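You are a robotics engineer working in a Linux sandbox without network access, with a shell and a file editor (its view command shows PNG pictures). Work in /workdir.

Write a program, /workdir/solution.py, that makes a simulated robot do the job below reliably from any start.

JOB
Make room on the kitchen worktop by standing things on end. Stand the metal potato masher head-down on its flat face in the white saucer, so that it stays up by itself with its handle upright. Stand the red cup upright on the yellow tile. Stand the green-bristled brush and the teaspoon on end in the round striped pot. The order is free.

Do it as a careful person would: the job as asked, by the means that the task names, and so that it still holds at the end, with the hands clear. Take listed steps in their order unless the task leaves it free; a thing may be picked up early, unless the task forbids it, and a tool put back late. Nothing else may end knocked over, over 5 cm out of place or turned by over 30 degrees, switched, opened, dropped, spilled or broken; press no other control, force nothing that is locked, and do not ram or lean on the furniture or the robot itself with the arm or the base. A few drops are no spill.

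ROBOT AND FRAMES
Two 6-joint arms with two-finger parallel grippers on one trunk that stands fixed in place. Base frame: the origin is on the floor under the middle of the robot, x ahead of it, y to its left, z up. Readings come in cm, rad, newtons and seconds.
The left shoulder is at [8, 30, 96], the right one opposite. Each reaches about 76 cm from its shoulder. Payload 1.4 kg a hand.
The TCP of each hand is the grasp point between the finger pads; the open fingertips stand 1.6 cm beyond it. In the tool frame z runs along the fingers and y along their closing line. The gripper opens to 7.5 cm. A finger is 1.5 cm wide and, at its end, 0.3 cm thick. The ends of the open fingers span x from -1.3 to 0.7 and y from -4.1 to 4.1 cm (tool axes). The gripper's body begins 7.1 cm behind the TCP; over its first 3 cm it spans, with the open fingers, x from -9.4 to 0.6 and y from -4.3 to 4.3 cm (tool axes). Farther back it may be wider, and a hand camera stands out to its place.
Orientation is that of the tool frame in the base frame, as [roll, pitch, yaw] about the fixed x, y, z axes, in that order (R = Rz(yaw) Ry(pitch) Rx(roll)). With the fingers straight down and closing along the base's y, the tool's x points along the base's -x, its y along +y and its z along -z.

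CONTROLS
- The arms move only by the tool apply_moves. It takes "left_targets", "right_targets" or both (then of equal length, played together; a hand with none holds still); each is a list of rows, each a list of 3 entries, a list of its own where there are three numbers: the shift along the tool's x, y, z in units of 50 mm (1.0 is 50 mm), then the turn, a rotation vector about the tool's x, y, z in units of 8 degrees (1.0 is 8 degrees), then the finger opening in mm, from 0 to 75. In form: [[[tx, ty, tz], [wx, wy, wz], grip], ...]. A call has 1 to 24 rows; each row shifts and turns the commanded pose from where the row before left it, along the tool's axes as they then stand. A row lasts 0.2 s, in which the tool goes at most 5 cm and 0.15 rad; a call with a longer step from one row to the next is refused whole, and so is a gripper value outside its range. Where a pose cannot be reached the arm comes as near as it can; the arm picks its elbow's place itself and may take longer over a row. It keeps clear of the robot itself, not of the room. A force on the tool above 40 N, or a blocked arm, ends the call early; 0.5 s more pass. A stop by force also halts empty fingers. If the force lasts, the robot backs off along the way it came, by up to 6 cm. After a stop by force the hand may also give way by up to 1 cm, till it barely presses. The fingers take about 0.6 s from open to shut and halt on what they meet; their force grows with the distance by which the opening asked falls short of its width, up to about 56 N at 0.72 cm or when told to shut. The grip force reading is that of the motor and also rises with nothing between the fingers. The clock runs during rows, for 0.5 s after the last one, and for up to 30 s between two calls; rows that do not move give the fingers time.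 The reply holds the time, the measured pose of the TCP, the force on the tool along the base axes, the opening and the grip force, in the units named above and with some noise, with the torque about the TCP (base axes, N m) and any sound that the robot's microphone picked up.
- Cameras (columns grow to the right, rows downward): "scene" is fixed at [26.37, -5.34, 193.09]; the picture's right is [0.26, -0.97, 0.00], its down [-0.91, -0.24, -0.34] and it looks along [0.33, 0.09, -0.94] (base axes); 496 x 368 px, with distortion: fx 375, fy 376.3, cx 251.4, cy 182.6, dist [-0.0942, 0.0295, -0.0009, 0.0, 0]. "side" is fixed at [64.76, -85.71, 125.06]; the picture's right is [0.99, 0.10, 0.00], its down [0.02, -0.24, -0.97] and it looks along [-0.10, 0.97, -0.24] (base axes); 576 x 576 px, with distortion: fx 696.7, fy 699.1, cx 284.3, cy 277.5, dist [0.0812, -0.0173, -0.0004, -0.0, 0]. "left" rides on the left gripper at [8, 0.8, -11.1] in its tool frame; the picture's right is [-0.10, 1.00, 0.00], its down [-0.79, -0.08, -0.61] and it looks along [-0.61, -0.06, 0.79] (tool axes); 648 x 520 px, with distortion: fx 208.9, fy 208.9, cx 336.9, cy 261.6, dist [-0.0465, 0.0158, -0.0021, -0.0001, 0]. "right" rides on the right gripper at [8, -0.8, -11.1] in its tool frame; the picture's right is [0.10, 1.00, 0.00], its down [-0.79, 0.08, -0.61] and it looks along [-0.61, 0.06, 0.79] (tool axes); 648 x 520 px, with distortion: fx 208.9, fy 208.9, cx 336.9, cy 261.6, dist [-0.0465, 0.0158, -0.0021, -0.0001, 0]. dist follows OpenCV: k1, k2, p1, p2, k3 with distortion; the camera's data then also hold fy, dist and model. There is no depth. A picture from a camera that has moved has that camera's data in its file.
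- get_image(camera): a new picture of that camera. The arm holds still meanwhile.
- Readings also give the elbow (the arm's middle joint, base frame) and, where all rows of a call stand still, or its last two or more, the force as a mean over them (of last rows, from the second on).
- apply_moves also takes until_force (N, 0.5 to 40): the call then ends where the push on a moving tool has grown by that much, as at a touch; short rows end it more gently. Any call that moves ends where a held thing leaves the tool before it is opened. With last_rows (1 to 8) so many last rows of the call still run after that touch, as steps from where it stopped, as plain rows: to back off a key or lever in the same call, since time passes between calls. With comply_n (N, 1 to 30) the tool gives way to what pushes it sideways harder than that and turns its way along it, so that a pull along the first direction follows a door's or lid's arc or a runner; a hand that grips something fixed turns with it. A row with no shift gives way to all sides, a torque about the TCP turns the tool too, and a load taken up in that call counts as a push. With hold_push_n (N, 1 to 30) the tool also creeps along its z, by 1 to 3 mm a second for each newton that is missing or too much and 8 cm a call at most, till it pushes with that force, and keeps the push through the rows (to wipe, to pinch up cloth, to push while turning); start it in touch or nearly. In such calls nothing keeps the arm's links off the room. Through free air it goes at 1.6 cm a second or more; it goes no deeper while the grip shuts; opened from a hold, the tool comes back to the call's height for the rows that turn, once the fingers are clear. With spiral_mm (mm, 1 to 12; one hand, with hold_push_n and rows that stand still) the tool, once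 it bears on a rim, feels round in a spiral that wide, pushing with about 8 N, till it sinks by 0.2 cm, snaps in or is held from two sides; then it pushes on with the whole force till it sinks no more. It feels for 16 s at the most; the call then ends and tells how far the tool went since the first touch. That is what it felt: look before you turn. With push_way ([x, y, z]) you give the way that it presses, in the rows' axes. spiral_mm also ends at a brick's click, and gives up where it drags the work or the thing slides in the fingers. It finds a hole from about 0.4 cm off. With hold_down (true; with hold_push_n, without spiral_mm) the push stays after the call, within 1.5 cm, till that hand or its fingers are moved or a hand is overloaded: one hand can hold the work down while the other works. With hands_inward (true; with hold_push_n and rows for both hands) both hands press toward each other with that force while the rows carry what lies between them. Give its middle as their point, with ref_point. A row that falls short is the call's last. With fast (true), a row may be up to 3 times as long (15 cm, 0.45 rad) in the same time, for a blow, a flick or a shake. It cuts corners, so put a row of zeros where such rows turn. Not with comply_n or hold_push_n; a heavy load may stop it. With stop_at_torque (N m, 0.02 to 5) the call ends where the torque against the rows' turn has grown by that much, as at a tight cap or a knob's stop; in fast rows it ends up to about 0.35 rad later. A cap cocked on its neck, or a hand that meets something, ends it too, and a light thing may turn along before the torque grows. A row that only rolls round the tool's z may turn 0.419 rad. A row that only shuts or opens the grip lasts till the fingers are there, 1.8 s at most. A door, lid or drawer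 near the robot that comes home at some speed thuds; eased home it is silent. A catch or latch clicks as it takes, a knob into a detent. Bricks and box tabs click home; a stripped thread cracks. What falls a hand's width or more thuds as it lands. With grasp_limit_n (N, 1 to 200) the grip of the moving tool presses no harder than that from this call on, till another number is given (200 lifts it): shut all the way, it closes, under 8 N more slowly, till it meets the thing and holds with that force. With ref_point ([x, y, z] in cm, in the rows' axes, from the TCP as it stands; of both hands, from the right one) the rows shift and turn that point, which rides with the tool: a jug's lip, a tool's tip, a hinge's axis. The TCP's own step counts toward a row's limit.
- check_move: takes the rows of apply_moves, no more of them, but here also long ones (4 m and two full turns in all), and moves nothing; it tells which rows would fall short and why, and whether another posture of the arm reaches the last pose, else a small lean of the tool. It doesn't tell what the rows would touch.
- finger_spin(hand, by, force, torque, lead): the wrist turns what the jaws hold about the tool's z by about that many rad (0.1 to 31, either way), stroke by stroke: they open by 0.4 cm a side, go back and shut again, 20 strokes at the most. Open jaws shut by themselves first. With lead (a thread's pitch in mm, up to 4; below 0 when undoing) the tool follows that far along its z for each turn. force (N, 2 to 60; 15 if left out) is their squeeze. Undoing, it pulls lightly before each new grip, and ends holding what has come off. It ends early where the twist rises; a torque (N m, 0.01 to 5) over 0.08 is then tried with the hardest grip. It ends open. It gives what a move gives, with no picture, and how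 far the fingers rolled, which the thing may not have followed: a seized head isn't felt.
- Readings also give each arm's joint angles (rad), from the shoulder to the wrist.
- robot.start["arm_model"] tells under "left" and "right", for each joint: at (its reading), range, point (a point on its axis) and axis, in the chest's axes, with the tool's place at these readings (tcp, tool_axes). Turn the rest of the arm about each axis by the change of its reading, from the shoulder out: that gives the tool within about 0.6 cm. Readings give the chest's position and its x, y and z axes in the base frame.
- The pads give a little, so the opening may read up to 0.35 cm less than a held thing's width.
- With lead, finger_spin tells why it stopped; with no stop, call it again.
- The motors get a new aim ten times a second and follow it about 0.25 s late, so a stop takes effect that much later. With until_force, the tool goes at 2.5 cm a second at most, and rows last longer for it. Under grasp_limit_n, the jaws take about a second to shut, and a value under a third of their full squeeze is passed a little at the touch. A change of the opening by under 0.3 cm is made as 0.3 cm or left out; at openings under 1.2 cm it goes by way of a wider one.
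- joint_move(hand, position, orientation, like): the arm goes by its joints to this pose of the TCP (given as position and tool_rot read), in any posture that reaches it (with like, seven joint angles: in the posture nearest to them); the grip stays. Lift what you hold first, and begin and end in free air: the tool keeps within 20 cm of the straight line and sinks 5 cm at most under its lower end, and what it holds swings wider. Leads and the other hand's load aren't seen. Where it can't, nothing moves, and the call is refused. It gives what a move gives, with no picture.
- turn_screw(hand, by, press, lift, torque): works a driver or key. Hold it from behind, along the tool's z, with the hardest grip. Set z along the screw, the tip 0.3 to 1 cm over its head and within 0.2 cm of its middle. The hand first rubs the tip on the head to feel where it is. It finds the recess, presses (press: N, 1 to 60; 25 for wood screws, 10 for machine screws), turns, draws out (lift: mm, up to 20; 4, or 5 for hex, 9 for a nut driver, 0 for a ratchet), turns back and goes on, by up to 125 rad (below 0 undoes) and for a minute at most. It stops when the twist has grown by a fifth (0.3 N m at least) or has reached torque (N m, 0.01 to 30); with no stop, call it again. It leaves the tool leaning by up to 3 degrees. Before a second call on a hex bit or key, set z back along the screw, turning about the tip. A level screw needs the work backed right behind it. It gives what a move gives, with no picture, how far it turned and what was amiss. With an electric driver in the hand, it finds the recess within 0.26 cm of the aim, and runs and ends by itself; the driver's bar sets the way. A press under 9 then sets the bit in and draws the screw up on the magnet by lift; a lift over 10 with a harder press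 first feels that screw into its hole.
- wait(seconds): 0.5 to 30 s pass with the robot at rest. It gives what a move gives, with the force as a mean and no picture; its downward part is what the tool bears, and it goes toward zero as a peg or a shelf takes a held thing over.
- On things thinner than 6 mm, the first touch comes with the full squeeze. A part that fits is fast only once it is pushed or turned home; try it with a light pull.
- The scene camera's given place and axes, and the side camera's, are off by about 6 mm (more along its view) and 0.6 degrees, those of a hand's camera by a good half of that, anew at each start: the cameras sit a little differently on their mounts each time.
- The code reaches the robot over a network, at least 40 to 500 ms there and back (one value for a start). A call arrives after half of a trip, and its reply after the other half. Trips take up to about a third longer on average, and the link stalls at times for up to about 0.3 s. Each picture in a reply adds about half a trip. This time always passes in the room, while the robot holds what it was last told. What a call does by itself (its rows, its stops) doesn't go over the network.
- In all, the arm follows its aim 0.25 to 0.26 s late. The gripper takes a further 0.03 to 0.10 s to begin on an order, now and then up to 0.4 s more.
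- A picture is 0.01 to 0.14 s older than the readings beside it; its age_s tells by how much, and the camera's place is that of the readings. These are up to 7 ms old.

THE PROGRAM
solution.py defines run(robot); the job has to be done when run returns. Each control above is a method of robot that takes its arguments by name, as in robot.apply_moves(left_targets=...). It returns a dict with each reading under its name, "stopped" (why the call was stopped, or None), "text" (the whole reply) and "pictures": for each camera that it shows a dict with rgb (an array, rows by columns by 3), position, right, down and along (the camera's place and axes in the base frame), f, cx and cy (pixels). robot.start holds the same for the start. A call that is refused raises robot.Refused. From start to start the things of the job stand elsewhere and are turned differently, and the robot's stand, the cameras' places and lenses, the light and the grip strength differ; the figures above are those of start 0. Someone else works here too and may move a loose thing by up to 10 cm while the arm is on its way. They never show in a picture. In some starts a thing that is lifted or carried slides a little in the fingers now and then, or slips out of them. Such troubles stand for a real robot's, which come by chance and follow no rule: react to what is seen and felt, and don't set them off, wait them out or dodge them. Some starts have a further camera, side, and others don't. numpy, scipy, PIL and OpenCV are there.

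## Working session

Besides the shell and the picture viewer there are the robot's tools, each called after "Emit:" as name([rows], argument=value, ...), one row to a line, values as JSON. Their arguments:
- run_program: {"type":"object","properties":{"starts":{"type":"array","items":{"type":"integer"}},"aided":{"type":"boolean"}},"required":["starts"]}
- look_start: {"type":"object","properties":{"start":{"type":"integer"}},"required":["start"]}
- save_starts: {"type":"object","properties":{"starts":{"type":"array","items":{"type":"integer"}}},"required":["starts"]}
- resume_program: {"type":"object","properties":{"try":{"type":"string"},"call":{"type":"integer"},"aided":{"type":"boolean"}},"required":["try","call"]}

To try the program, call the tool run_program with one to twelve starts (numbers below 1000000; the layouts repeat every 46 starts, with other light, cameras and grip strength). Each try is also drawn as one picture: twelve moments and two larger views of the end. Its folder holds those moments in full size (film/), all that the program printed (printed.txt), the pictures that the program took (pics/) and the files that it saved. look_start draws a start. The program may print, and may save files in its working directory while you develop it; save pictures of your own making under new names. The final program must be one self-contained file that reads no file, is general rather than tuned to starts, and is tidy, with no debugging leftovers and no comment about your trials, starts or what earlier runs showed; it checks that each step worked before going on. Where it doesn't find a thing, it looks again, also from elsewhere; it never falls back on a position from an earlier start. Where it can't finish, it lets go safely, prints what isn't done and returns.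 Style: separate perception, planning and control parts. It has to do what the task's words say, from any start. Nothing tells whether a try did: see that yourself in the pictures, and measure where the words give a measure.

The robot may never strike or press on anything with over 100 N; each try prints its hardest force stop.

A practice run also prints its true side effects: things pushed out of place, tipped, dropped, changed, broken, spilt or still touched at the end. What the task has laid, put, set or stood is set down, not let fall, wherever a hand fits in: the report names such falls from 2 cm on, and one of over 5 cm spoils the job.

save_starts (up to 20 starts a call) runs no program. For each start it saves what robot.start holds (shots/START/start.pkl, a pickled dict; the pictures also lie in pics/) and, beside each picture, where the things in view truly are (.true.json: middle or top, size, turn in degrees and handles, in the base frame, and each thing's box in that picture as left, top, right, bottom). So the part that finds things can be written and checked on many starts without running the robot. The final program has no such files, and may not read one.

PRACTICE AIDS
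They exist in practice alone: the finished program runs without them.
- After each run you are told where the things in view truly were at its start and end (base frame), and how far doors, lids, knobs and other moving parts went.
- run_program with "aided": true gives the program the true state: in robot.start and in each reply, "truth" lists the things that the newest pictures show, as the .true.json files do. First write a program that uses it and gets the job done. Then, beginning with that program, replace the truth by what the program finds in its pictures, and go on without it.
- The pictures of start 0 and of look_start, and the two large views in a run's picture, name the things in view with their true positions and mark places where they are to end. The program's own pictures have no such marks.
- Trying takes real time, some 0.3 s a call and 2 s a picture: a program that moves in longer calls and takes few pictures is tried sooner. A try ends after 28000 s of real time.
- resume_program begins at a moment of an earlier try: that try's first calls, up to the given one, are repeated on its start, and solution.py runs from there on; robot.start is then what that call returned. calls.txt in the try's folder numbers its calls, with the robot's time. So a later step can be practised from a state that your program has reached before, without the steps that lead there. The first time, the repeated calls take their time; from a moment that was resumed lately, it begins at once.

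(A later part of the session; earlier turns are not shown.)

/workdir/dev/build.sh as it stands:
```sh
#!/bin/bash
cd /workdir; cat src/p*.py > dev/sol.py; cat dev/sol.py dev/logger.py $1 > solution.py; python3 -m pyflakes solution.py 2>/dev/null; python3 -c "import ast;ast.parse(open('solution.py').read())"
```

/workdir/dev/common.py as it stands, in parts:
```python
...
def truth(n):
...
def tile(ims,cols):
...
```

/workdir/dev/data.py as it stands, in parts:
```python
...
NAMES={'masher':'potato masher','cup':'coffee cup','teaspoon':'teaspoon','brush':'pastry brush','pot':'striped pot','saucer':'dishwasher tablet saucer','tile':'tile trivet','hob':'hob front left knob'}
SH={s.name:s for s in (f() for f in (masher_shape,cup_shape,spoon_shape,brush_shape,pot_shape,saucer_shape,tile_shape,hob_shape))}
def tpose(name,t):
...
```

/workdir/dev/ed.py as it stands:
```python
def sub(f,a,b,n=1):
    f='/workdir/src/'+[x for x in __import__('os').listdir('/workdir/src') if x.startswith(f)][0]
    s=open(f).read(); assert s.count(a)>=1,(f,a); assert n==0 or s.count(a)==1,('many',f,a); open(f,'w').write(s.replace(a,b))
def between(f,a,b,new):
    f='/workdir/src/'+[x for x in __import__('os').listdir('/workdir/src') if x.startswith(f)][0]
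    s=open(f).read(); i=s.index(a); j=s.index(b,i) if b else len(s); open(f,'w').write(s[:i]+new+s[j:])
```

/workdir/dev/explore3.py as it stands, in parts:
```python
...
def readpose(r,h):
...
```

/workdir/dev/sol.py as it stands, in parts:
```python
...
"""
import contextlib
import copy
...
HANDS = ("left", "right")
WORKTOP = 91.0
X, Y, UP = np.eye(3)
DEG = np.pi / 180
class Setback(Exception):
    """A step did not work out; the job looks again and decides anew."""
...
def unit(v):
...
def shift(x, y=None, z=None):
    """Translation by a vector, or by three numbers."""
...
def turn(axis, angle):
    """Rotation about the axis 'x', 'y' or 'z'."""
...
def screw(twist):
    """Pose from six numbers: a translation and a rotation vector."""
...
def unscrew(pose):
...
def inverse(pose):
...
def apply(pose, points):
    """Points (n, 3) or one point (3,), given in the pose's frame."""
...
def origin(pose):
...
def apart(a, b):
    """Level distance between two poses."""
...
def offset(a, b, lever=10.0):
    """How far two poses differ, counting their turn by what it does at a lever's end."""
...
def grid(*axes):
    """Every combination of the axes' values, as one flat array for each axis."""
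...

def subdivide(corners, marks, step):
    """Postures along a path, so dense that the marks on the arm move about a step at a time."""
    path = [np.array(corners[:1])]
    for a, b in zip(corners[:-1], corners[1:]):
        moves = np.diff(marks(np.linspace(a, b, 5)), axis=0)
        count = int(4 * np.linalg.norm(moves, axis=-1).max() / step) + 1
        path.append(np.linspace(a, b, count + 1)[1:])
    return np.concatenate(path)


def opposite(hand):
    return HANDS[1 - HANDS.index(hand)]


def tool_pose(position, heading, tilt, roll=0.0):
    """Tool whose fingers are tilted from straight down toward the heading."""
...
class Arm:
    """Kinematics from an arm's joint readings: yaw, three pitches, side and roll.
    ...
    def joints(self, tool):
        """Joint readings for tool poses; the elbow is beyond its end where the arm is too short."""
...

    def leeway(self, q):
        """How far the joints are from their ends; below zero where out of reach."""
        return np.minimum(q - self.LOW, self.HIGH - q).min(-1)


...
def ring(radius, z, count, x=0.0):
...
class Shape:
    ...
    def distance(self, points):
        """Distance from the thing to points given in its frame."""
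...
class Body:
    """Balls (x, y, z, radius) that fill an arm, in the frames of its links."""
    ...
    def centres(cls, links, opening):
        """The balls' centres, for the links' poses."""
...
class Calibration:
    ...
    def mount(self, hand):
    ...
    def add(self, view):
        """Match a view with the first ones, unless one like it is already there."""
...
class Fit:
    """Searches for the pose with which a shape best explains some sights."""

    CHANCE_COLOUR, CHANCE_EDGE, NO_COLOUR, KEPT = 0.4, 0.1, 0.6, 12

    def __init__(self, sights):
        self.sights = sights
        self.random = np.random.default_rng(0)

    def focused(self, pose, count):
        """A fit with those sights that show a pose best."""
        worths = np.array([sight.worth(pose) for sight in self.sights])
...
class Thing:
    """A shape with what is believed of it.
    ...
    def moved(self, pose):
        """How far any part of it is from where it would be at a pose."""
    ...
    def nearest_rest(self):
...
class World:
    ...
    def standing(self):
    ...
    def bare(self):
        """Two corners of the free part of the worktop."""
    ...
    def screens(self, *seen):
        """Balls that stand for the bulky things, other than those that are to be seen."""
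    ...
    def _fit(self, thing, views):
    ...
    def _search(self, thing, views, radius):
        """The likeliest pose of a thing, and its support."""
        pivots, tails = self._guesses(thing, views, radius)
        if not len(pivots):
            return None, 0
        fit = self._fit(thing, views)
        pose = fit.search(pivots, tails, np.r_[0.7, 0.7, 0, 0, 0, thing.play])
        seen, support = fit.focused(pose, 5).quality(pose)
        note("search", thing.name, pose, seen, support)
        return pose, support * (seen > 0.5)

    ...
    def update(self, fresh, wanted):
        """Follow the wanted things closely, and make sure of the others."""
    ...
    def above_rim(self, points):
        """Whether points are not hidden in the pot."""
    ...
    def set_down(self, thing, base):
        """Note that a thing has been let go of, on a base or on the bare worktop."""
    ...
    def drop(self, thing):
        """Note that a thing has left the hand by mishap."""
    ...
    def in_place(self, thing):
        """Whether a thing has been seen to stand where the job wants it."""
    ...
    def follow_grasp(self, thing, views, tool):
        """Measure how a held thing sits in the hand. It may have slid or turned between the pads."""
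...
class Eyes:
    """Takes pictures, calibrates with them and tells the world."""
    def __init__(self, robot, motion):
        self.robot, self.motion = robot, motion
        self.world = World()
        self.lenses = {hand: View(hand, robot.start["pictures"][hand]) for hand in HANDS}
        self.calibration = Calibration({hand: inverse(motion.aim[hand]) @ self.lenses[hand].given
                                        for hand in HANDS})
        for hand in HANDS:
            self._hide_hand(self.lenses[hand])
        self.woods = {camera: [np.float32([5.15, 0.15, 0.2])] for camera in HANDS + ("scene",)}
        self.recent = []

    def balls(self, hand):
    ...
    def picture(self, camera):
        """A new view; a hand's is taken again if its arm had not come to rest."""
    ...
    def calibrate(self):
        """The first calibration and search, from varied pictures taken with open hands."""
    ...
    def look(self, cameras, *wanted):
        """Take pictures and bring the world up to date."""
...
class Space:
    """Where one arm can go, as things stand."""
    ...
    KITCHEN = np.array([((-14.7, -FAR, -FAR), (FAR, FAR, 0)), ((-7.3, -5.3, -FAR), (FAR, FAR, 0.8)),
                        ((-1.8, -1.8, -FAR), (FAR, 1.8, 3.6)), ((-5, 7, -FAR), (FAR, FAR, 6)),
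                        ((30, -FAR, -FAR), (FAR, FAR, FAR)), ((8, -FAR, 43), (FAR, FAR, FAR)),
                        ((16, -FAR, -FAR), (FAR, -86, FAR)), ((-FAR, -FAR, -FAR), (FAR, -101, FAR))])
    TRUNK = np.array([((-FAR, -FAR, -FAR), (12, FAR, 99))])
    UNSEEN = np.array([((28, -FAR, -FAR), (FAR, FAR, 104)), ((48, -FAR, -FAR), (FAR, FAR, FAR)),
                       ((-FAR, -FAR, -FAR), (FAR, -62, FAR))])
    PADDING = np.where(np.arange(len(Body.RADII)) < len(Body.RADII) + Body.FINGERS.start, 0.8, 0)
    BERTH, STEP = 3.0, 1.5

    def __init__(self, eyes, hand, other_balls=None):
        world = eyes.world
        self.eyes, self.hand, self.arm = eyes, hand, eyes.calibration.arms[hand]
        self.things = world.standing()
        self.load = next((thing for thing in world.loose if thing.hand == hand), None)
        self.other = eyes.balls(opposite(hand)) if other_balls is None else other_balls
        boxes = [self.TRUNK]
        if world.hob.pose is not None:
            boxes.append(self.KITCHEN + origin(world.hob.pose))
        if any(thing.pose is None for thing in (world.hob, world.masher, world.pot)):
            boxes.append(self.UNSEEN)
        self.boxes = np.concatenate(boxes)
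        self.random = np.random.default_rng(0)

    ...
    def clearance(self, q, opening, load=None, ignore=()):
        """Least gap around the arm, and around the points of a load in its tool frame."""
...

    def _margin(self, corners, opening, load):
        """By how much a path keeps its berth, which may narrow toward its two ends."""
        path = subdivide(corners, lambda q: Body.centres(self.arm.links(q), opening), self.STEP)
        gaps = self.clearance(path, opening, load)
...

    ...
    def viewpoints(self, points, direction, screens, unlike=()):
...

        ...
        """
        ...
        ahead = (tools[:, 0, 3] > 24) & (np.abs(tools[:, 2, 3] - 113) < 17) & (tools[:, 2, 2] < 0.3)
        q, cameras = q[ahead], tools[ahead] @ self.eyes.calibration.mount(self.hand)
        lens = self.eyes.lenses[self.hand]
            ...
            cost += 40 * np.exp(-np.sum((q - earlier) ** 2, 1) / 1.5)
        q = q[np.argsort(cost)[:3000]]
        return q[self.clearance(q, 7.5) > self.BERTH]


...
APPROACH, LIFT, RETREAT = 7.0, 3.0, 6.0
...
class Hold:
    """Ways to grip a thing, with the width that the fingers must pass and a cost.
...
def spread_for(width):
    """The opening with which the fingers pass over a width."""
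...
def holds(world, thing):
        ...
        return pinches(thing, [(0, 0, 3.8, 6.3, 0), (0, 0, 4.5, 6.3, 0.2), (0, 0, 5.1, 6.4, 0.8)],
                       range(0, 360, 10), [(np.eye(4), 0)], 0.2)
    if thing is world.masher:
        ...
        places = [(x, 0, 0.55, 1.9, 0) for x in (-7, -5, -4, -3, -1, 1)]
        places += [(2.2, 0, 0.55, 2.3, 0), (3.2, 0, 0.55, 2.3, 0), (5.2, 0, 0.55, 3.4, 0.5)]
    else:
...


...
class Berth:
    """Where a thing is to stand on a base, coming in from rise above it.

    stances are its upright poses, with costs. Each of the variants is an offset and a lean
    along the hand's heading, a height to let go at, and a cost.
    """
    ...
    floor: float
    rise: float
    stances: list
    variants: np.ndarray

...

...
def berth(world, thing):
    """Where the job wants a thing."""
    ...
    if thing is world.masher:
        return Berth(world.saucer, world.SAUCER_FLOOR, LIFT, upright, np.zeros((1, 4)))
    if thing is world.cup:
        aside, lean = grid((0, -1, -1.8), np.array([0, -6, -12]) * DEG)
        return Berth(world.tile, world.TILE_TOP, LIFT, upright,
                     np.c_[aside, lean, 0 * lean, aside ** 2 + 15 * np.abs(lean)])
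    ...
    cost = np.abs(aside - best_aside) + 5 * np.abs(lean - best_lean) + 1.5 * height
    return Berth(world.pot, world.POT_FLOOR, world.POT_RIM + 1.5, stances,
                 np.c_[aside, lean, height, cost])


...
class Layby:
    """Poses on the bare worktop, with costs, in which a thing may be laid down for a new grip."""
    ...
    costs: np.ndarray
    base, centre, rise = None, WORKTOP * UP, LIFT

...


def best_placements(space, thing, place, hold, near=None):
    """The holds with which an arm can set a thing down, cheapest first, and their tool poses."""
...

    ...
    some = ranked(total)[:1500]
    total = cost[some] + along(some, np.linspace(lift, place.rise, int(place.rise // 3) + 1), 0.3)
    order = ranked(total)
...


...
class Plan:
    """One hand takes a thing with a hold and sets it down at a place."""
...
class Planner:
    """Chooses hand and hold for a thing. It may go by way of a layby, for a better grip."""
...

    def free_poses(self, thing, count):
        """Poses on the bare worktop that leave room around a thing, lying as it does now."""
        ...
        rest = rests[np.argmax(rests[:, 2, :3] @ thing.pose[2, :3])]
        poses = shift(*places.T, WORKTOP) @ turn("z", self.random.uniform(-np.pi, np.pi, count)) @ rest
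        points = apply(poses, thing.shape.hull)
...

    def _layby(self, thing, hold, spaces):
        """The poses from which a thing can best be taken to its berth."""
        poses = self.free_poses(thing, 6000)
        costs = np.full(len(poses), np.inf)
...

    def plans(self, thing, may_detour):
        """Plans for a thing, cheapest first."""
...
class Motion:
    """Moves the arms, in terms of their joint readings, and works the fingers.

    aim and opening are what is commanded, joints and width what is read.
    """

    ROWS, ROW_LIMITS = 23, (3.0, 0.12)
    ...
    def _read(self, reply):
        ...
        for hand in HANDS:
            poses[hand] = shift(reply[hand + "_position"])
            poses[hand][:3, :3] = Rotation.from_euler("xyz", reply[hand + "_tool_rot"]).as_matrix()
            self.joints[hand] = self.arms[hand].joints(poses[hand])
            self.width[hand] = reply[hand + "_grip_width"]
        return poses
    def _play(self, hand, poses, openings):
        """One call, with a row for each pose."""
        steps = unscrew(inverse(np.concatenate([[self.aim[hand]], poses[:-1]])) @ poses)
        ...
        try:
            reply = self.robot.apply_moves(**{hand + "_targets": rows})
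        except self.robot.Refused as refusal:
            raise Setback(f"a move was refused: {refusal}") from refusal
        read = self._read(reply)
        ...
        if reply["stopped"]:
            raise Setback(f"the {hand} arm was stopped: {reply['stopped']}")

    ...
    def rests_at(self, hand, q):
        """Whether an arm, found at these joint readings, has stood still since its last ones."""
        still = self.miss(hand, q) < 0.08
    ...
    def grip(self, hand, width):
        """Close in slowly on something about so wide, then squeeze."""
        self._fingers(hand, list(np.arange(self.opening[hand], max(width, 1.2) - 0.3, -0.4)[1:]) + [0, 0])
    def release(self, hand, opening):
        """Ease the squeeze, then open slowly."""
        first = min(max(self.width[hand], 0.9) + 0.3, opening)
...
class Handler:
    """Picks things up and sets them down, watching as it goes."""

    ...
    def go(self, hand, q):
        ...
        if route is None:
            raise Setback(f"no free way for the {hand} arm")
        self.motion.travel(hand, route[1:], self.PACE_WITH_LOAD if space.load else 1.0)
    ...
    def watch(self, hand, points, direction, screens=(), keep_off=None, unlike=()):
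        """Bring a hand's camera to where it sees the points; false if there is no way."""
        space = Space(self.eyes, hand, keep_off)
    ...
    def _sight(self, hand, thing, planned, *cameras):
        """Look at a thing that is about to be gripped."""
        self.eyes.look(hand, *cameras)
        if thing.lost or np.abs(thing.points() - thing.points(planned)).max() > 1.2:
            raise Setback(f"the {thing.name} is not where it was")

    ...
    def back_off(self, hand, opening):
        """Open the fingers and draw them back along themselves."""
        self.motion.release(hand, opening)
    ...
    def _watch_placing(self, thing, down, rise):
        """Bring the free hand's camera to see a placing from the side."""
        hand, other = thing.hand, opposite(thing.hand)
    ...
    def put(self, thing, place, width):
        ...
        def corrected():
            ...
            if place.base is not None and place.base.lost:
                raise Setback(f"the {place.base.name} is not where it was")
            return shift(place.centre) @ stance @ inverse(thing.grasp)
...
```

```bash
cd /workdir/dev; export OMP_NUM_THREADS=1 OPENBLAS_NUM_THREADS=1; python3 - <<'E'
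from ed import *
sub('p5','0.4, 0.1, 0.6, 12','0.4, 0.1, 0.7, 12')
sub('p6','''        fit = self._fit(thing, views)
        pose = fit.search''','''        fit = self._fit(thing, sorted(views, key=lambda view: view.camera in HANDS))
        pose = fit.search''')
sub('p7','''    BERTH, STEP = 3.0, 1.5
''','''    BRUSH_IN_POT = np.array([((-8, -8, 9), (8, 8, 22))])
    MARGIN, STEP = 3.0, 1.5
    POSTURES = {}
''')
sub('p7','''        self.things = world.standing()
''','''        self.things = [thing for thing in world.standing() if not thing.stowed]
''')
sub('p7','''        self.boxes = np.concatenate(boxes)
''','''        if world.brush.stowed:
            boxes.append(self.BRUSH_IN_POT + origin(world.pot.pose))
        self.boxes = np.concatenate(boxes)
''')
between('p7','    def _margin(','        q, cameras = q[ahead]','''    def _free(self, start, goal, opening, load, margin):
        """Whether a straight path in joint space keeps a margin, which may narrow toward its ends."""
        path = subdivide(start, goal, lambda q: Body.centres(self.arm.links(q), opening), self.STEP)
        gaps = self.clearance(path, opening, load)
        steps = np.arange(len(path))
        wanted = np.minimum(gaps[0] + 0.05 * steps, gaps[-1] + 0.05 * steps[::-1]) - 0.3
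        return np.all(gaps >= np.minimum(wanted, margin))

    def _escapes(self, q):
        """Postures with the tool raised, or drawn back toward the shoulder."""
        tool = self.arm.tool(q)
        inward = unit((self.arm.base - origin(tool)) * (1, 1, 0))
        back, up = grid((0, 6, 13), (0, 4, 9, 16))
        tools = shift(back[1:, None] * inward + up[1:, None] * UP) @ tool
        return np.clip(self.arm.joints(tools), self.arm.LOW + 0.02, self.arm.HIGH - 0.02)

    def route(self, start, goal, opening):
        """Corners of a short free path in joint space, or None.

        Stops are scattered around the straight path. Those that can be reached from either end
        are collected, the nearest first, until two of them can be joined.
        """
        load = None if self.load is None else apply(self.load.grasp, self.load.shape.hull)
        if self._free(start, goal, opening, load, self.MARGIN):
            return [goal]
        shares, scales = self.random.uniform((0, 0.05), (1, 0.8), (1000, 2)).T[..., None]
        stops = start + shares * (goal - start) + scales * self.random.normal(size=(1000, 6))
        stops = stops[self.arm.leeway(stops) > 0.05]
        stops = stops[self.clearance(stops, opening, load) > self.MARGIN]
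        weights = np.array([2, 2, 1.5, 1, 1, 0.5])
        stops = stops[np.argsort(cdist(stops * weights, np.array([start, goal]) * weights).sum(1))]
        escapes = np.stack([self._escapes(start), self._escapes(goal)], 1).reshape(-1, 6)
        escapes = escapes[self.clearance(escapes, opening, load) > self.MARGIN / 2]
        stops = np.concatenate([stops[:6], escapes, stops[6:40], stops[40::6]])
        for margin in (self.MARGIN, self.MARGIN / 2.5):
            trees = [[start]], [[goal]]
            for stop in stops:
                links = [next((branch for branch in tree[:6]
                               if self._free(branch[-1], stop, opening, load, margin)), None)
                         for tree in trees]
                if links[0] and links[1]:
                    return links[0][1:] + [stop] + links[1][::-1]
                for tree, link in zip(trees, links):
                    if link:
                        tree.insert(1, link + [stop])
        return None

    def viewpoints(self, points, direction, screens, unlike=()):
        """Postures whose camera sees the points, best first.

        Good ones are close, lie in the direction from the points and differ from those in unlike.
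        """
        q, tools = self.eyes.postures[self.hand]
''')
between('p7','        q, cameras = q[ahead]','        lens =','''        cameras = tools @ self.eyes.calibration.mount(self.hand)
''')
sub('p7','''    POSTURES = {}
''','')
sub('p7','''        q = q[np.argsort(cost)[:3000]]
        return q[self.clearance(q, 7.5) > self.BERTH]''','''        q = q[np.argsort(cost)[:1500]]
        return q[self.clearance(q, 7.5) > self.MARGIN]''')
between('p1','def subdivide','def opposite','''def subdivide(start, goal, marks, step):
    """Postures between two, so dense that the marks on the arm move about a step at a time."""
    moves = np.diff(marks(np.linspace(start, goal, 5)), axis=0)
    return np.linspace(start, goal, int(4 * np.linalg.norm(moves, axis=-1).max() / step) + 2)


''')
sub('p1','''    def leeway(self, q):''','''    def outlooks(self):
        """A stock of postures with the hand over the worktop, and their tool poses."""
        limits = np.array([(-1.1, 1.1), (-0.8, 1.7), (0.5, 2.7), (-1.4, 1.4), (-1.2, 1.2), (-1.8, 1.8)])
        q = np.random.default_rng(0).uniform(*limits.T, (60000, 6))
        tools = np.concatenate([self.tool(some) for some in np.split(q, 10)])
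        fit = (tools[:, 0, 3] > 24) & (np.abs(tools[:, 2, 3] - 113) < 17) & (tools[:, 2, 2] < 0.3)
        return q[fit], tools[fit]

    def leeway(self, q):''')
sub('p6','''        self.recent = []
''','''        self.postures = {hand: Arm(hand).outlooks() for hand in HANDS}
        self.recent = []
''')
sub('p7','range(0, 360, 10), [(np.eye(4), 0)], 0.2)','range(0, 360, 15), [(np.eye(4), 0)], 0.2)')
sub('p7','''places += [(2.2, 0, 0.55, 2.3, 0), (3.2, 0, 0.55, 2.3, 0), (5.2, 0, 0.55, 3.4, 0.5)]''','''places += [(2.2, 0, 0.55, 2.3, 0), (3.6, 0, 0.55, 3.4, 0.3), (5.2, 0, 0.55, 3.4, 0.5)]''')
sub('p7','''    """Where a thing is to stand on a base, coming in from rise above it.

    stances''','''    """Where a thing is to stand on a base. It comes in from above, and is checked at some stops.

    At the end it is pressed down a little. stances''')
sub('p7',''' are its upright poses, with costs. Each of the variants is an offset and a lean
    along the hand's heading, a height to let go at, and a cost.''',''' are its upright poses, with costs. Each of the
    variants is an offset and a lean along the hand's heading, a height to let go at, and a cost.''')
sub('p7','''    rise: float
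    stances''','''    stops: tuple
    press: float
    stances''')
sub('p7','world.SAUCER_FLOOR, LIFT, upright','world.SAUCER_FLOOR, (6.0, 2.0), 0.4, upright')
sub('p7','world.TILE_TOP, LIFT, upright','world.TILE_TOP, (LIFT,), 1.3, upright')
sub('p7','world.POT_FLOOR, world.POT_RIM + 1.5, stances','world.POT_FLOOR, (world.POT_RIM + 1.5, world.POT_RIM - 4), 0, stances')
sub('p7','base, centre, rise = None, WORKTOP * UP, LIFT','base, centre, stops, press = None, WORKTOP * UP, (LIFT,), 0.4')
sub('p7','np.linspace(lift, place.rise, int(place.rise // 3) + 1), 0.3)','np.linspace(lift, place.stops[0], int(place.stops[0] // 3) + 1), 0.3)')
between('p7','    def free_poses(','        poses = shift(*places.T, WORKTOP)','''    def _free_poses(self, thing, rest, count):
        """Poses on the bare worktop that leave room around a thing."""
        low, high = self.world.bare()
        places = self.random.uniform(low, high, (count, 2))
''')
sub('p7','poses = self.free_poses(thing, 6000)','poses = self._free_poses(thing, thing.nearest_rest(), 4000)')
sub('p7','''    def plans(self, thing, may_detour):''','''    def anywhere(self, thing):
        """A layby for a held thing that can't go where it should."""
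        poses = [self._free_poses(thing, rest, 2000) for rest in thing.shape.rests]
        return Layby(np.concatenate(poses), 5.0 * (np.arange(sum(map(len, poses))) >= len(poses[0])))

    def plans(self, thing, may_detour):''')
E
cat > ../src/p8_control.py <<'E'
# ======================================================================
# Control: moving the arms and the fingers
# ======================================================================

class Motion:
    """Moves the arms, in terms of their joint readings, and works the fingers.

    aim and opening are what is commanded, joints and width what is read. The joints trail
    their command by their friction; sense is the way in which each one last went.
    """

    ROWS, ROW_LIMITS = 24, (4.5, 0.14)
    FRICTION, REVERSAL, MOST_LAG = np.array([2.5, 9, 5, 4.5, 3, 3]) / 1000, 0.006, 0.06

    def __init__(self, robot):
        self.robot = robot
        self.arms = {hand: Arm(hand) for hand in HANDS}
        self.joints, self.width = {}, {}
        self.aim = self._read(robot.start)
        self.opening = {hand: 7.5 for hand in HANDS}
        self.sense = {hand: np.zeros(6) for hand in HANDS}

    def _read(self, reply):
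        poses = {}
        for hand in HANDS:
            poses[hand] = shift(reply[hand + "_position"])
            poses[hand][:3, :3] = Rotation.from_euler("xyz", reply[hand + "_tool_rot"]).as_matrix()
            self.joints[hand] = self.arms[hand].joints(poses[hand])
            self.width[hand] = reply[hand + "_grip_width"]
        return poses

    def _play(self, hand, poses, openings):
        """One call, with a row for each pose."""
        steps = unscrew(inverse(np.concatenate([[self.aim[hand]], poses[:-1]])) @ poses)
        rows = [[(step[:3] / 5).tolist(), (step[3:] / (8 * DEG)).tolist(), 10 * float(opening)]
                for step, opening in zip(steps, np.broadcast_to(openings, len(steps)))]
        try:
            reply = self.robot.apply_moves(**{hand + "_targets": rows})
        except self.robot.Refused as refusal:
            raise Setback(f"a move was refused: {refusal}") from refusal
        read = self._read(reply)
        note("move", hand, poses[-1], rows[-1][2], reply)
        self.opening[hand] = rows[-1][2] / 10
        self.aim[hand] = read[hand] if reply["stopped"] else poses[-1]
        if reply["stopped"]:
            self.sense[hand] = np.zeros(6)
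            raise Setback(f"the {hand} arm was stopped: {reply['stopped']}")

    def _commands(self, hand, path):
        """What to command so that the joints follow a dense path from where they are."""
        arm, senses = self.arms[hand], [self.sense[hand]]
        for step in np.diff([self.joints[hand], *path], axis=0):
            senses.append(np.clip(senses[-1] + step / self.REVERSAL, -1, 1))
        self.sense[hand] = senses[-1]
        aimed = arm.joints(self.aim[hand])
        lag = np.clip(aimed - self.joints[hand], -self.MOST_LAG, self.MOST_LAG)
        commands = path + lag + self.FRICTION * (np.array(senses[1:]) - senses[0])
        return np.clip([aimed, *commands], arm.LOW, arm.HIGH)

    def follow(self, hand, path, pace):
        """Go along a dense path of postures, easing in and out."""
        commands = self._commands(hand, path)
        poses = self.arms[hand].tool(commands)
        steps = np.linalg.norm(unscrew(inverse(poses[:-1]) @ poses[1:]).reshape(-1, 2, 3), axis=2)
        marks = np.r_[0, np.cumsum(np.max(steps / self.ROW_LIMITS, axis=1) / pace + 1e-6)]
        calls = int(marks[-1] // (self.ROWS - 3)) + 1
        rows = np.arange(int(marks[-1] / calls) + 3)
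        shares = np.cumsum(np.minimum(3, 1 + np.minimum(rows, rows[::-1])))
        for call in range(calls):
            at = marks[-1] * (call + shares / shares[-1]) / calls
            postures = np.stack([np.interp(at, marks, joint) for joint in commands.T], 1)
            self._play(hand, self.arms[hand].tool(postures), self.opening[hand])

    def travel(self, hand, corners, pace=1.0):
        """Go straight in joint space from corner to corner."""
        for corner in corners:
            self.follow(hand, np.linspace(self.joints[hand], corner, 41)[1:], pace)

    def miss(self, hand, q):
        return offset(*self.arms[hand].tool([q, self.joints[hand]]))

    def rests_at(self, hand, q):
        """Whether an arm, found at these joint readings, has stood still since its last ones."""
        still = self.miss(hand, q) < 0.35
        if not still:
            self.joints[hand] = q
        return still

    def holds_something(self, hand):
        return self.opening[hand] == 0 and self.width[hand] > 0.1

    def _fingers(self, hand, openings):
        self._play(hand, np.tile(self.aim[hand], (len(openings), 1, 1)), openings)

    def grip(self, hand, width):
        """Close in slowly on something about so wide, then squeeze."""
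        closing = np.arange(self.opening[hand], max(width, 1.2) - 0.3, -0.5)[1:]
        self._fingers(hand, [*closing, 0, 0])

    def release(self, hand, opening):
        """Ease the squeeze, then open slowly."""
        first = min(max(self.width[hand], 0.9) + 0.3, opening)
        self._fingers(hand, [*np.arange(first, opening - 0.3, 0.6), opening, opening])


class Handler:
    """Picks things up and sets them down, watching as it goes."""

    PACE_WITH_LOAD, PACE_NEAR = 0.6, 0.25
    CLOSE, BLOCKED = 0.25, 1.3

    def __init__(self, motion, eyes):
        self.motion, self.eyes, self.world = motion, eyes, eyes.world
        self.rests = {hand: arm.joints(tool_pose([30, 47 * arm.side, 113], 35 * DEG * arm.side, 45 * DEG))
                      for hand, arm in motion.arms.items()}

    def arm(self, hand):
        return self.eyes.calibration.arms[hand]

    def go(self, hand, q):
        """Travel along a free route. An empty hand opens on the way."""
        space = Space(self.eyes, hand)
        if not space.load:
            self.motion.opening[hand] = 7.5
        route = space.route(self.motion.joints[hand], q, self.motion.width[hand] if space.load else 7.5)
        if route is None:
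            raise Setback(f"no free way for the {hand} arm")
        self.motion.travel(hand, route, self.PACE_WITH_LOAD if space.load else 1.0)

    def rest(self, hand):
        if self.motion.miss(hand, self.rests[hand]) > 3:
            self.go(hand, self.rests[hand])

    def glide(self, hand, goal, corrections=0):
        """Move the tool straight to a pose; gives how far it stays off."""
        start = self.eyes.tool(hand)
        shares = np.linspace(0, 1, 21)[1:, None]
        path = self.arm(hand).joints(start @ screw(shares * unscrew(inverse(start) @ goal)))
        if offset(start, goal) > self.CLOSE:
            self.motion.follow(hand, path, self.PACE_NEAR)
        for _ in range(corrections):
            if self.CLOSE < self.motion.miss(hand, path[-1]) < 2 * self.BLOCKED:
                self.motion.follow(hand, path[-1:], self.PACE_NEAR)
        return offset(self.eyes.tool(hand), goal)

    def reach(self, hand, goal, corrections=1):
        if self.glide(hand, goal, corrections) > self.BLOCKED:
            raise Setback(f"the {hand} hand does not get to where it should")

    def watch(self, hand, points, direction, screens=(), keep_off=None, unlike=()):
        """Bring a hand's camera to where it sees the points; false if there is no way."""
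        space = Space(self.eyes, hand, keep_off)
        for q in space.viewpoints(points, direction, screens, unlike)[:4]:
            with contextlib.suppress(Setback):
                self.go(hand, q)
                return True
        return False

    def _sight(self, thing, planned, cameras):
        """Look at a thing that is about to be gripped."""
        self.eyes.look(cameras, thing)
        if thing.lost or thing.moved(planned) > 1.2:
            raise Setback(f"the {thing.name} is not where it was")

    def pick(self, hand, thing, hold):
        planned, opening = thing.pose, spread_for(hold.width)
        self.rest(opposite(hand))
        self.go(hand, self.arm(hand).joints(planned @ hold.tools @ shift(0, 0, -APPROACH)))
        self._sight(thing, planned, [hand, "scene"])
        self.motion.opening[hand] = opening
        try:
            self.reach(hand, thing.pose @ hold.tools @ shift(0, 0, -2.5))
            self._sight(thing, planned, [hand])
            self.reach(hand, thing.pose @ hold.tools, 2)
            self.motion.grip(hand, hold.width)
            note("gripped", thing.name, hand, self.motion.width[hand], self.eyes.tool(hand), inverse(hold.seated))
            if not self.motion.holds_something(hand) or self.motion.width[hand] > opening - 0.4:
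                raise Setback(f"the fingers did not close on the {thing.name}")
        except Setback:
            self.back_off(hand, opening)
            raise
        along, _, deeper = origin(inverse(self.eyes.tool(hand)) @ thing.pose @ hold.tools)
        thing.hand, thing.grasp = hand, shift(along, 0, deeper) @ inverse(hold.seated)
        self.glide(hand, shift(LIFT * UP) @ self.eyes.tool(hand), 1)

    def back_off(self, hand, opening):
        """Open the fingers and draw them back along themselves."""
        self.motion.release(hand, opening)
        self.glide(hand, self.eyes.tool(hand) @ shift(0, 0, -RETREAT))

    def placement(self, thing, place):
        """The tool pose with which to set the held thing down, or None."""
        hand, other = thing.hand, opposite(thing.hand)
        seated = inverse(thing.grasp)[None]
        hold = Hold(seated, seated, np.array([self.motion.width[hand]]), np.zeros(1), np.zeros(1))
        rest = Body.centres(self.arm(other).links(self.rests[other]), 7.5)
        tools = best_placements(Space(self.eyes, hand, rest), thing, place, hold,
                                self.motion.joints[hand])[1]
        return tools[0] if len(tools) else None

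    def _watch_placing(self, thing, down, heights):
        """Bring the free hand's camera to see a placing from the side."""
        hand, other = thing.hand, opposite(thing.hand)
        path = np.array([shift(height * UP) @ down for height in heights]
                        + [down, down @ shift(0, 0, -RETREAT)])
        balls = Body.centres(self.arm(hand).links(self.arm(hand).joints(path)), 3.0)
        points = apply(path[:-1] @ thing.grasp, thing.shape.hull[:10]).reshape(-1, 3)
        side = unit(np.cross(down[:3, 2], UP) + 0.01 * Y)
        side *= np.sign(side @ (self.arm(other).base - origin(down)))
        self.watch(other, points[self.world.above_rim(points)], side + 0.5 * UP,
                   self.world.screens(thing), balls.reshape(-1, 3))

    def _check_placing(self, thing, place, cameras, measure):
        """Look at a held thing and at its base."""
        if not self.motion.holds_something(thing.hand):
            raise Setback(f"the {thing.name} is no longer in the hand")
        views = self.eyes.look(cameras, place.base)
        if measure:
            self.world.follow_grasp(thing, views, self.eyes.tool(thing.hand))
        if place.base and place.base.lost:
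            raise Setback(f"the {place.base.name} is not where it was")

    def put(self, thing, place, down):
        """Carry a thing to a place and set it down there, with the tool at about the pose down."""
        hand, other = thing.hand, opposite(thing.hand)
        stance = shift(-place.centre) @ down @ thing.grasp
        hover = shift(place.stops[0] * UP) @ down
        if offset(self.eyes.tool(hand), hover) > 5:
            self.rest(other)
        self.go(hand, self.arm(hand).joints(hover))
        measure = thing is not self.world.cup
        if measure:
            self._watch_placing(thing, down, place.stops)
        aim = down
        try:
            for n, height in enumerate(place.stops):
                if n:
                    self.reach(hand, shift(height * UP) @ aim)
                self._check_placing(thing, place, [other] * measure + [hand] + ["scene"] * (n == 0),
                                    measure)
                aim = shift(place.centre) @ stance @ inverse(thing.grasp)
                if offset(aim, down) > 2.2:
                    raise Setback(f"the {thing.name} or its place has shifted")
                self.reach(hand, shift(height * UP) @ aim)
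        except Setback:
            if self.motion.holds_something(hand):
                tool = self.eyes.tool(hand)
                self.glide(hand, shift(max(hover[2, 3] - tool[2, 3], 0) * UP) @ tool)
            raise
        self.glide(hand, shift(-place.press * UP) @ aim, place.press == 0)
        self.let_go(thing, place.base)

    def let_go(self, thing, base):
        hand = thing.hand
        thing.pose = self.eyes.tool(hand) @ thing.grasp
        note("release", thing.name, thing.pose)
        self.world.set_down(thing, base)
        self.back_off(hand, spread_for(max(self.motion.width[hand], 0.7)))


E
cat > ../src/p9_job.py <<'E'
# ======================================================================
# The job
# ======================================================================

class Job:
    """Surveys the worktop, then stands each thing in its place until all are seen there."""

    ATTEMPTS, SEARCHES = 10, 8
    # For each look of the survey: the middle of a patch of worktop, and the way to the camera.
    SURVEY = (((60, 15), (-1, 1, 1)), ((45, 15), (-0.3, 0, 1)), ((65, -5), (-1, 0, 0.5)),
              ((50, 0), (-1, -0.5, 1)), ((75, 10), (-1, 0, 0.3)))

    def __init__(self, robot):
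        self.motion = Motion(robot)
        self.eyes = Eyes(robot, self.motion)
        self.world = self.eyes.world
        self.handler = Handler(self.motion, self.eyes)
        self.planner = Planner(self.eyes, self.handler.rests)
        self.things = [self.world.masher, self.world.cup, self.world.spoon, self.world.brush]
        self.visited = {hand: [] for hand in HANDS}
        self.attempts, self.searches = collections.Counter(), collections.Counter()
        self.random = np.random.default_rng(0)

    def view_from(self, hand, centre, direction):
        """Take a hand to a new viewpoint on a patch of the worktop."""
        patch = ring(12, WORKTOP, 8)[0] + [*centre, 0]
        if self.handler.watch(hand, patch, direction, unlike=self.visited[hand]):
            self.visited[hand].append(self.motion.joints[hand])

    def survey(self):
        for hand, arm in self.motion.arms.items():
            raised = tool_pose([29, 30 * arm.side, max(100, self.motion.aim[hand][2, 3])], 0, 0)
            self.motion.travel(hand, [arm.joints(raised), self.handler.rests[hand]])
        self.eyes.picture("scene")
        for hand, arm in self.motion.arms.items():
            mirror = np.array([1, arm.side, 1])
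            self.eyes.picture(hand)
            for centre, direction in self.SURVEY:
                self.view_from(hand, centre * mirror[:2], direction * mirror)
                self.eyes.picture(hand)
            self.handler.rest(hand)
        self.eyes.calibrate()

    def seek(self, thing):
        """Look for a lost thing from more and more places."""
        while thing.lost:
            self.searches[thing] += 1
            if self.searches[thing] > self.SEARCHES:
                raise Setback(f"the {thing.name} is not to be found")
            centre = self.random.uniform((45, -25), (70, 25))
            if thing.pose is not None and self.searches[thing] % 3:
                centre = thing.pose[:2, 3]
            free = [hand for hand in HANDS if not any(held.hand == hand for held in self.things)]
            hand = free[int(centre[1] + self.random.normal(0, 10) < 0) % len(free)]
            self.view_from(hand, centre, UP + self.random.normal(size=3) / 2)
            self.eyes.look([hand], thing)
            self.handler.rest(hand)
            if thing.lost:
                self.eyes.look(["scene"], thing)
        self.searches[thing] = 0

    def take(self, thing):
        """Pick a thing up; gives the place that the grip was chosen for."""
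        plans = self.planner.plans(thing, may_detour=self.attempts[thing] < self.ATTEMPTS - 3)
        if not plans:
            self.attempts[thing] += self.ATTEMPTS // 2
            raise Setback(f"no way to take the {thing.name}")
        plan = plans[0]
        note("plan", thing.name, plan.hand, plan.hold, plan.place.base is not None)
        self.handler.pick(plan.hand, thing, plan.hold)
        return plan.place

    def put(self, thing, *places):
        """Set a held thing down at the first of the places that it can get to."""
        for place in places:
            down = self.handler.placement(thing, place)
            if down is not None:
                return self.handler.put(thing, place, down)
        raise Setback(f"the {thing.name} can't be set down as it sits in the hand")

    def move(self, thing):
        """Take a thing to its berth, or to a layby from which it can get there."""
        goal = berth(self.world, thing)
        for needed in (self.world.hob, goal.base, thing):
            self.seek(needed)
        if self.world.in_place(thing):
            return
        hand = thing.hand
        place = goal if hand else self.take(thing)
        hand = thing.hand
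        self.put(thing, place, self.planner.anywhere(thing))
        self.eyes.look([hand, opposite(hand), "scene"], thing, goal.base)

    def recover(self):
        """After a setback: see to a hand that has lost its load, clear the view and look anew."""
        for thing in self.things:
            if thing.hand and not self.motion.holds_something(thing.hand):
                hand = thing.hand
                thing.pose = self.eyes.tool(hand) @ thing.grasp
                self.world.drop(thing)
                with contextlib.suppress(Setback):
                    self.handler.back_off(hand, 3.0)
                self.eyes.look([hand], thing)
        if not any(thing.hand for thing in self.things):
            self.park()

    def park(self):
        for hand in HANDS:
            with contextlib.suppress(Setback):
                self.handler.rest(hand)
        self.eyes.look(["scene"])

    def give_up(self, thing):
        """Get rid of a held thing safely."""
        for _ in range(3):
            if thing.hand:
                try:
                    self.put(thing, self.planner.anywhere(thing))
                except Setback:
                    self.recover()
        if thing.hand:
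            tool = self.eyes.tool(thing.hand)
            height = thing.points(tool @ thing.grasp)[:, 2].min() - WORKTOP
            with contextlib.suppress(Setback):
                self.handler.glide(thing.hand, shift(-height * UP) @ tool)
            with contextlib.suppress(Setback):
                self.handler.let_go(thing, None)

    def due(self):
        """The things that are still to be moved, a held one first."""
        things = [thing for thing in self.things if not self.world.in_place(thing)
                  and self.attempts[thing] < self.ATTEMPTS and self.searches[thing] <= self.SEARCHES]
        return sorted(things, key=lambda thing: not thing.hand)

    def run(self):
        self.survey()
        while self.due():
            thing = self.due()[0]
            self.attempts[thing] += 1
            try:
                self.move(thing)
            except Setback as setback:
                print(f"Setback: {setback}.")
                note("setback", str(setback))
                self.recover()
            if thing not in self.due():
                self.give_up(thing)
            if not self.due():
                self.park()
        undone = [thing.name for thing in self.things if not self.world.in_place(thing)]
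        print("Not done: " + ", ".join(undone) if undone else "All four things stand in their places.")


def run(robot):
    Job(robot).run()


E
sed -i 's/^import contextlib/import collections\nimport contextlib/; /^import itertools/d' ../src/p0_header.py; grep -n itertools ../src/*.py; ./build.sh
cat > fake.py <<'E'
"""offline kinematic simulator: fake robot + eyes from truth.  fake.py "(layouts)" [v]"""
from data import *
import sol, io, contextlib
cv2.setNumThreads(1)
class Refused(Exception): pass
class FakeRobot:
    Refused=Refused
    def __init__(s,n,trouble=0):
        s.start=load(n); t=truth(n); s.rng=np.random.default_rng(n); s.trouble=trouble
        s.true={k:tpose(k,t[NAMES[k]]) for k in NAMES if NAMES[k] in t}
        s.arms={h:Arm(h) for h in HANDS}; s.aim={h:readpose(s.start,h) for h in HANDS}; s.q={h:s.arms[h].joints(s.aim[h]) for h in HANDS}
        s.w={h:7.5 for h in HANDS}; s.held={}; s.t=0; s.calls=0; s.pics=0; s.gap=(9,''); s.inpot=set()
    def apply_moves(s,**k):
        (key,rows),=k.items(); h=key.split('_')[0]; A=s.arms[h]; s.calls+=1; s.t+=.8; stop=None; Q=[]
        if len(rows)>24 or any(np.linalg.norm(r[0])>1 or np.linalg.norm(r[1])*8*DEG>.15 or not 0<=r[2]<=75 for r in rows): raise Refused('long')
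        for t,w,g in rows:
            s.t+=.2; s.aim[h]=s.aim[h]@screw(np.r_[np.array(t)*5,np.array(w)*8*DEG]); c=A.joints(s.aim[h]); H=Motion.FRICTION*s.rng.uniform(.6,1.6,6)
            s.q[h]=np.clip(s.q[h],c-H,c+H); T=A.tool(s.q[h]); Q.append(s.q[h])
            if h in s.held:
                k,G=s.held[h]; s.true[k]=T@G
                if g>0:
                    del s.held[h]; s.settle(k)
                elif s.rng.uniform()<s.trouble*.01 and s.true[k][2,3]>92.5:
                    if s.rng.uniform()<.5: del s.held[h]; s.settle(k,True); stop='left the tool'; s.w[h]=0; s.aim[h]=T; break
                    s.held[h]=k,screw(s.rng.normal(size=6)*[.7,0,.7,0,.12,0])@G
            elif g==0 and s.w[h]>0:
                k=min(('masher','cup','teaspoon','brush'),key=lambda k:SH[k].distance(apply(inverse(s.true[k]),origin(T))))
                if SH[k].distance(apply(inverse(s.true[k]),origin(T)))<(3.3 if k=='cup' else 1.8):
                    s.held[h]=k,inverse(s.plan.hold.seated); s.w[h]={'masher':.44,'cup':6.3,'teaspoon':.6,'brush':s.plan.hold.width}[k]
            if h not in s.held: s.w[h]=g/10
        if len(rows)>5 and s.job.world.hob.pose is not None or s.job.world.hob.pose is None: s.check(h,np.array(Q))
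        r={'stopped':stop,'time':s.t}
        for h in HANDS:
            T=s.arms[h].tool(s.q[h]); r.update({h+'_position':origin(T),h+'_tool_rot':Rotation.from_matrix(T[:3,:3]).as_euler('xyz'),h+'_grip_width':s.w[h]})
        return r
    def check(s,h,Q):
        sp=Space(s.job.eyes,h); sp.boxes=np.concatenate([Space.KITCHEN[1:]+origin(s.true['hob']),Space.TRUNK])
        sp.things=[Thing(SH[k],pose=P) for k,P in s.true.items() if k!='hob' and k not in s.inpot and not(h in s.held and s.held[h][0]==k) and k!=getattr(s,'target',0)]
        g=sp.clearance(Q,s.w[h]).min()
        if g<s.gap[0]: s.gap=(g,f'{h[0]}@{s.t:.0f}')
    def settle(s,k,slip=False):
        P=s.true[k]; low=apply(P,SH[k].hull); low=low[low[:,2].argmin()]
        if k in('teaspoon','brush') and np.linalg.norm(low[:2]-s.true['pot'][:2,3])<3: s.inpot.add(k); return
        R=SH[k].rests; r=R[np.argmax(R[:,2,:3]@P[2,:3])]
        if slip: r=R[s.rng.integers(len(R))]
        L=P@inverse(r); z=91+sum(t*(apart(L,s.true[b])<d) for b,d,t in(('tile',5,1.2),('saucer',3,.45)))
        s.true[k]=shift(*L[:2,3],z)@turn('z',np.arctan2(L[1,0],L[0,0]))@r
def simulate(n,trouble=0,verbose=False):
    R=FakeRobot(n,trouble); log=[]
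    def note(kind,*a):
        if kind=='plan': R.plan=Plan(a[1],a[2],None); R.target=a[0]; log.append(f'{a[0][:3]}:{a[1][0]}{a[2].cost:.1f}{"" if a[3] else ">"}')
        if kind=='setback': log.append(f'[{R.t:.0f} {a[0][:44]}]')
        if verbose and kind=='move': print(f'{R.t:.0f}',a[0][0],f1(origin(a[1])),a[2])
    sol.note=note; j=R.job=Job(R); W=j.world
    def see(cams=(),*w):
        R.pics+=len(cams)
        for th in [W.hob]+W.loose:
            if th.hand: th.pose=R.true[th.name]
            elif not th.stowed and th.name in R.true: th.pose,th.lost=R.true[th.name],False
        return []
    def pic(c): R.pics+=1
    def fg(th,v,tool): th.grasp=R.held[th.hand][1]
    j.eyes.picture=pic; j.eyes.calibrate=j.eyes.look=see; W.follow_grasp=fg
    t=time.process_time(); o=io.StringIO()
    with contextlib.redirect_stdout(sys.stdout if verbose else o): j.run()
    print(n,'OK' if 'All four' in o.getvalue() else 'FAIL',f'move {R.t:.0f}s calls {R.calls} pics {R.pics} cpu {time.process_time()-t:.0f} gap {R.gap[0]:.1f}{R.gap[1]}',' '.join(log),flush=True)
f1=lambda v,p=1:' '.join(f'{x:.{p}f}' for x in np.ravel(v))
if __name__=='__main__':
    for n in eval(sys.argv[1]): simulate(n,float(sys.argv[2]) if len(sys.argv)>2 else 0,len(sys.argv)>3)
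    import resource; print('MB',resource.getrusage(0).ru_maxrss//1024)
E
python3 -m cProfile -o /tmp/prof fake.py "(0,3)"; python3 -c "
import pstats; pstats.Stats('/tmp/prof').sort_stats('cumtime').print_stats(28)" | cut -c1-130 | grep sol.py
```

```text
0 OK move 242s calls 105 pics 55 cpu 37 gap -0.9r@6 mas:l1.5 cup:r0.5 tea:r6.9 bru:l4.6
3 OK move 216s calls 92 pics 55 cpu 21 gap 0.6l@207 mas:l1.5 cup:r0.5 tea:l4.6 bru:l3.4
MB 340
        2    0.000    0.000   57.637   28.818 /workdir/dev/sol.py:2067(run)
        8    0.001    0.000   52.760    6.595 /workdir/dev/sol.py:2013(move)
        8    0.000    0.000   40.008    5.001 /workdir/dev/sol.py:1994(take)
     1741   13.309    0.008   37.768    0.022 /workdir/dev/sol.py:1288(room)
        8    0.001    0.000   37.562    4.695 /workdir/dev/sol.py:1656(plans)
     1322    0.169    0.000   35.844    0.027 /workdir/dev/sol.py:1305(clearance)
       28    0.043    0.002   32.572    1.163 /workdir/dev/sol.py:1572(best_placements)
      146    0.130    0.001   29.560    0.202 /workdir/dev/sol.py:1581(along)
        9    0.008    0.001   21.286    2.365 /workdir/dev/sol.py:1662(toward)
        8    0.000    0.000   11.360    1.420 /workdir/dev/sol.py:2005(put)
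        1    0.015    0.015   11.055   11.055 /workdir/dev/sol.py:1638(_layby)
        8    0.002    0.000   10.235    1.279 /workdir/dev/sol.py:1895(put)
       26    0.003    0.000    9.854    0.379 /workdir/dev/sol.py:1822(watch)
       55    0.001    0.000    8.529    0.155 /workdir/dev/sol.py:1792(go)
       26    0.237    0.009    7.607    0.293 /workdir/dev/sol.py:1360(viewpoints)
       55    0.019    0.000    6.539    0.119 /workdir/dev/sol.py:1329(route)
        6    0.001    0.000    6.422    1.070 /workdir/dev/sol.py:1873(_watch_placing)
       18    0.108    0.006    5.676    0.315 /workdir/dev/sol.py:1482(pick_costs)
      863    0.041    0.000    4.800    0.006 /workdir/dev/sol.py:1313(_free)
      708    0.005    0.000    4.542    0.006 /workdir/dev/sol.py:1350(<genexpr>)
```

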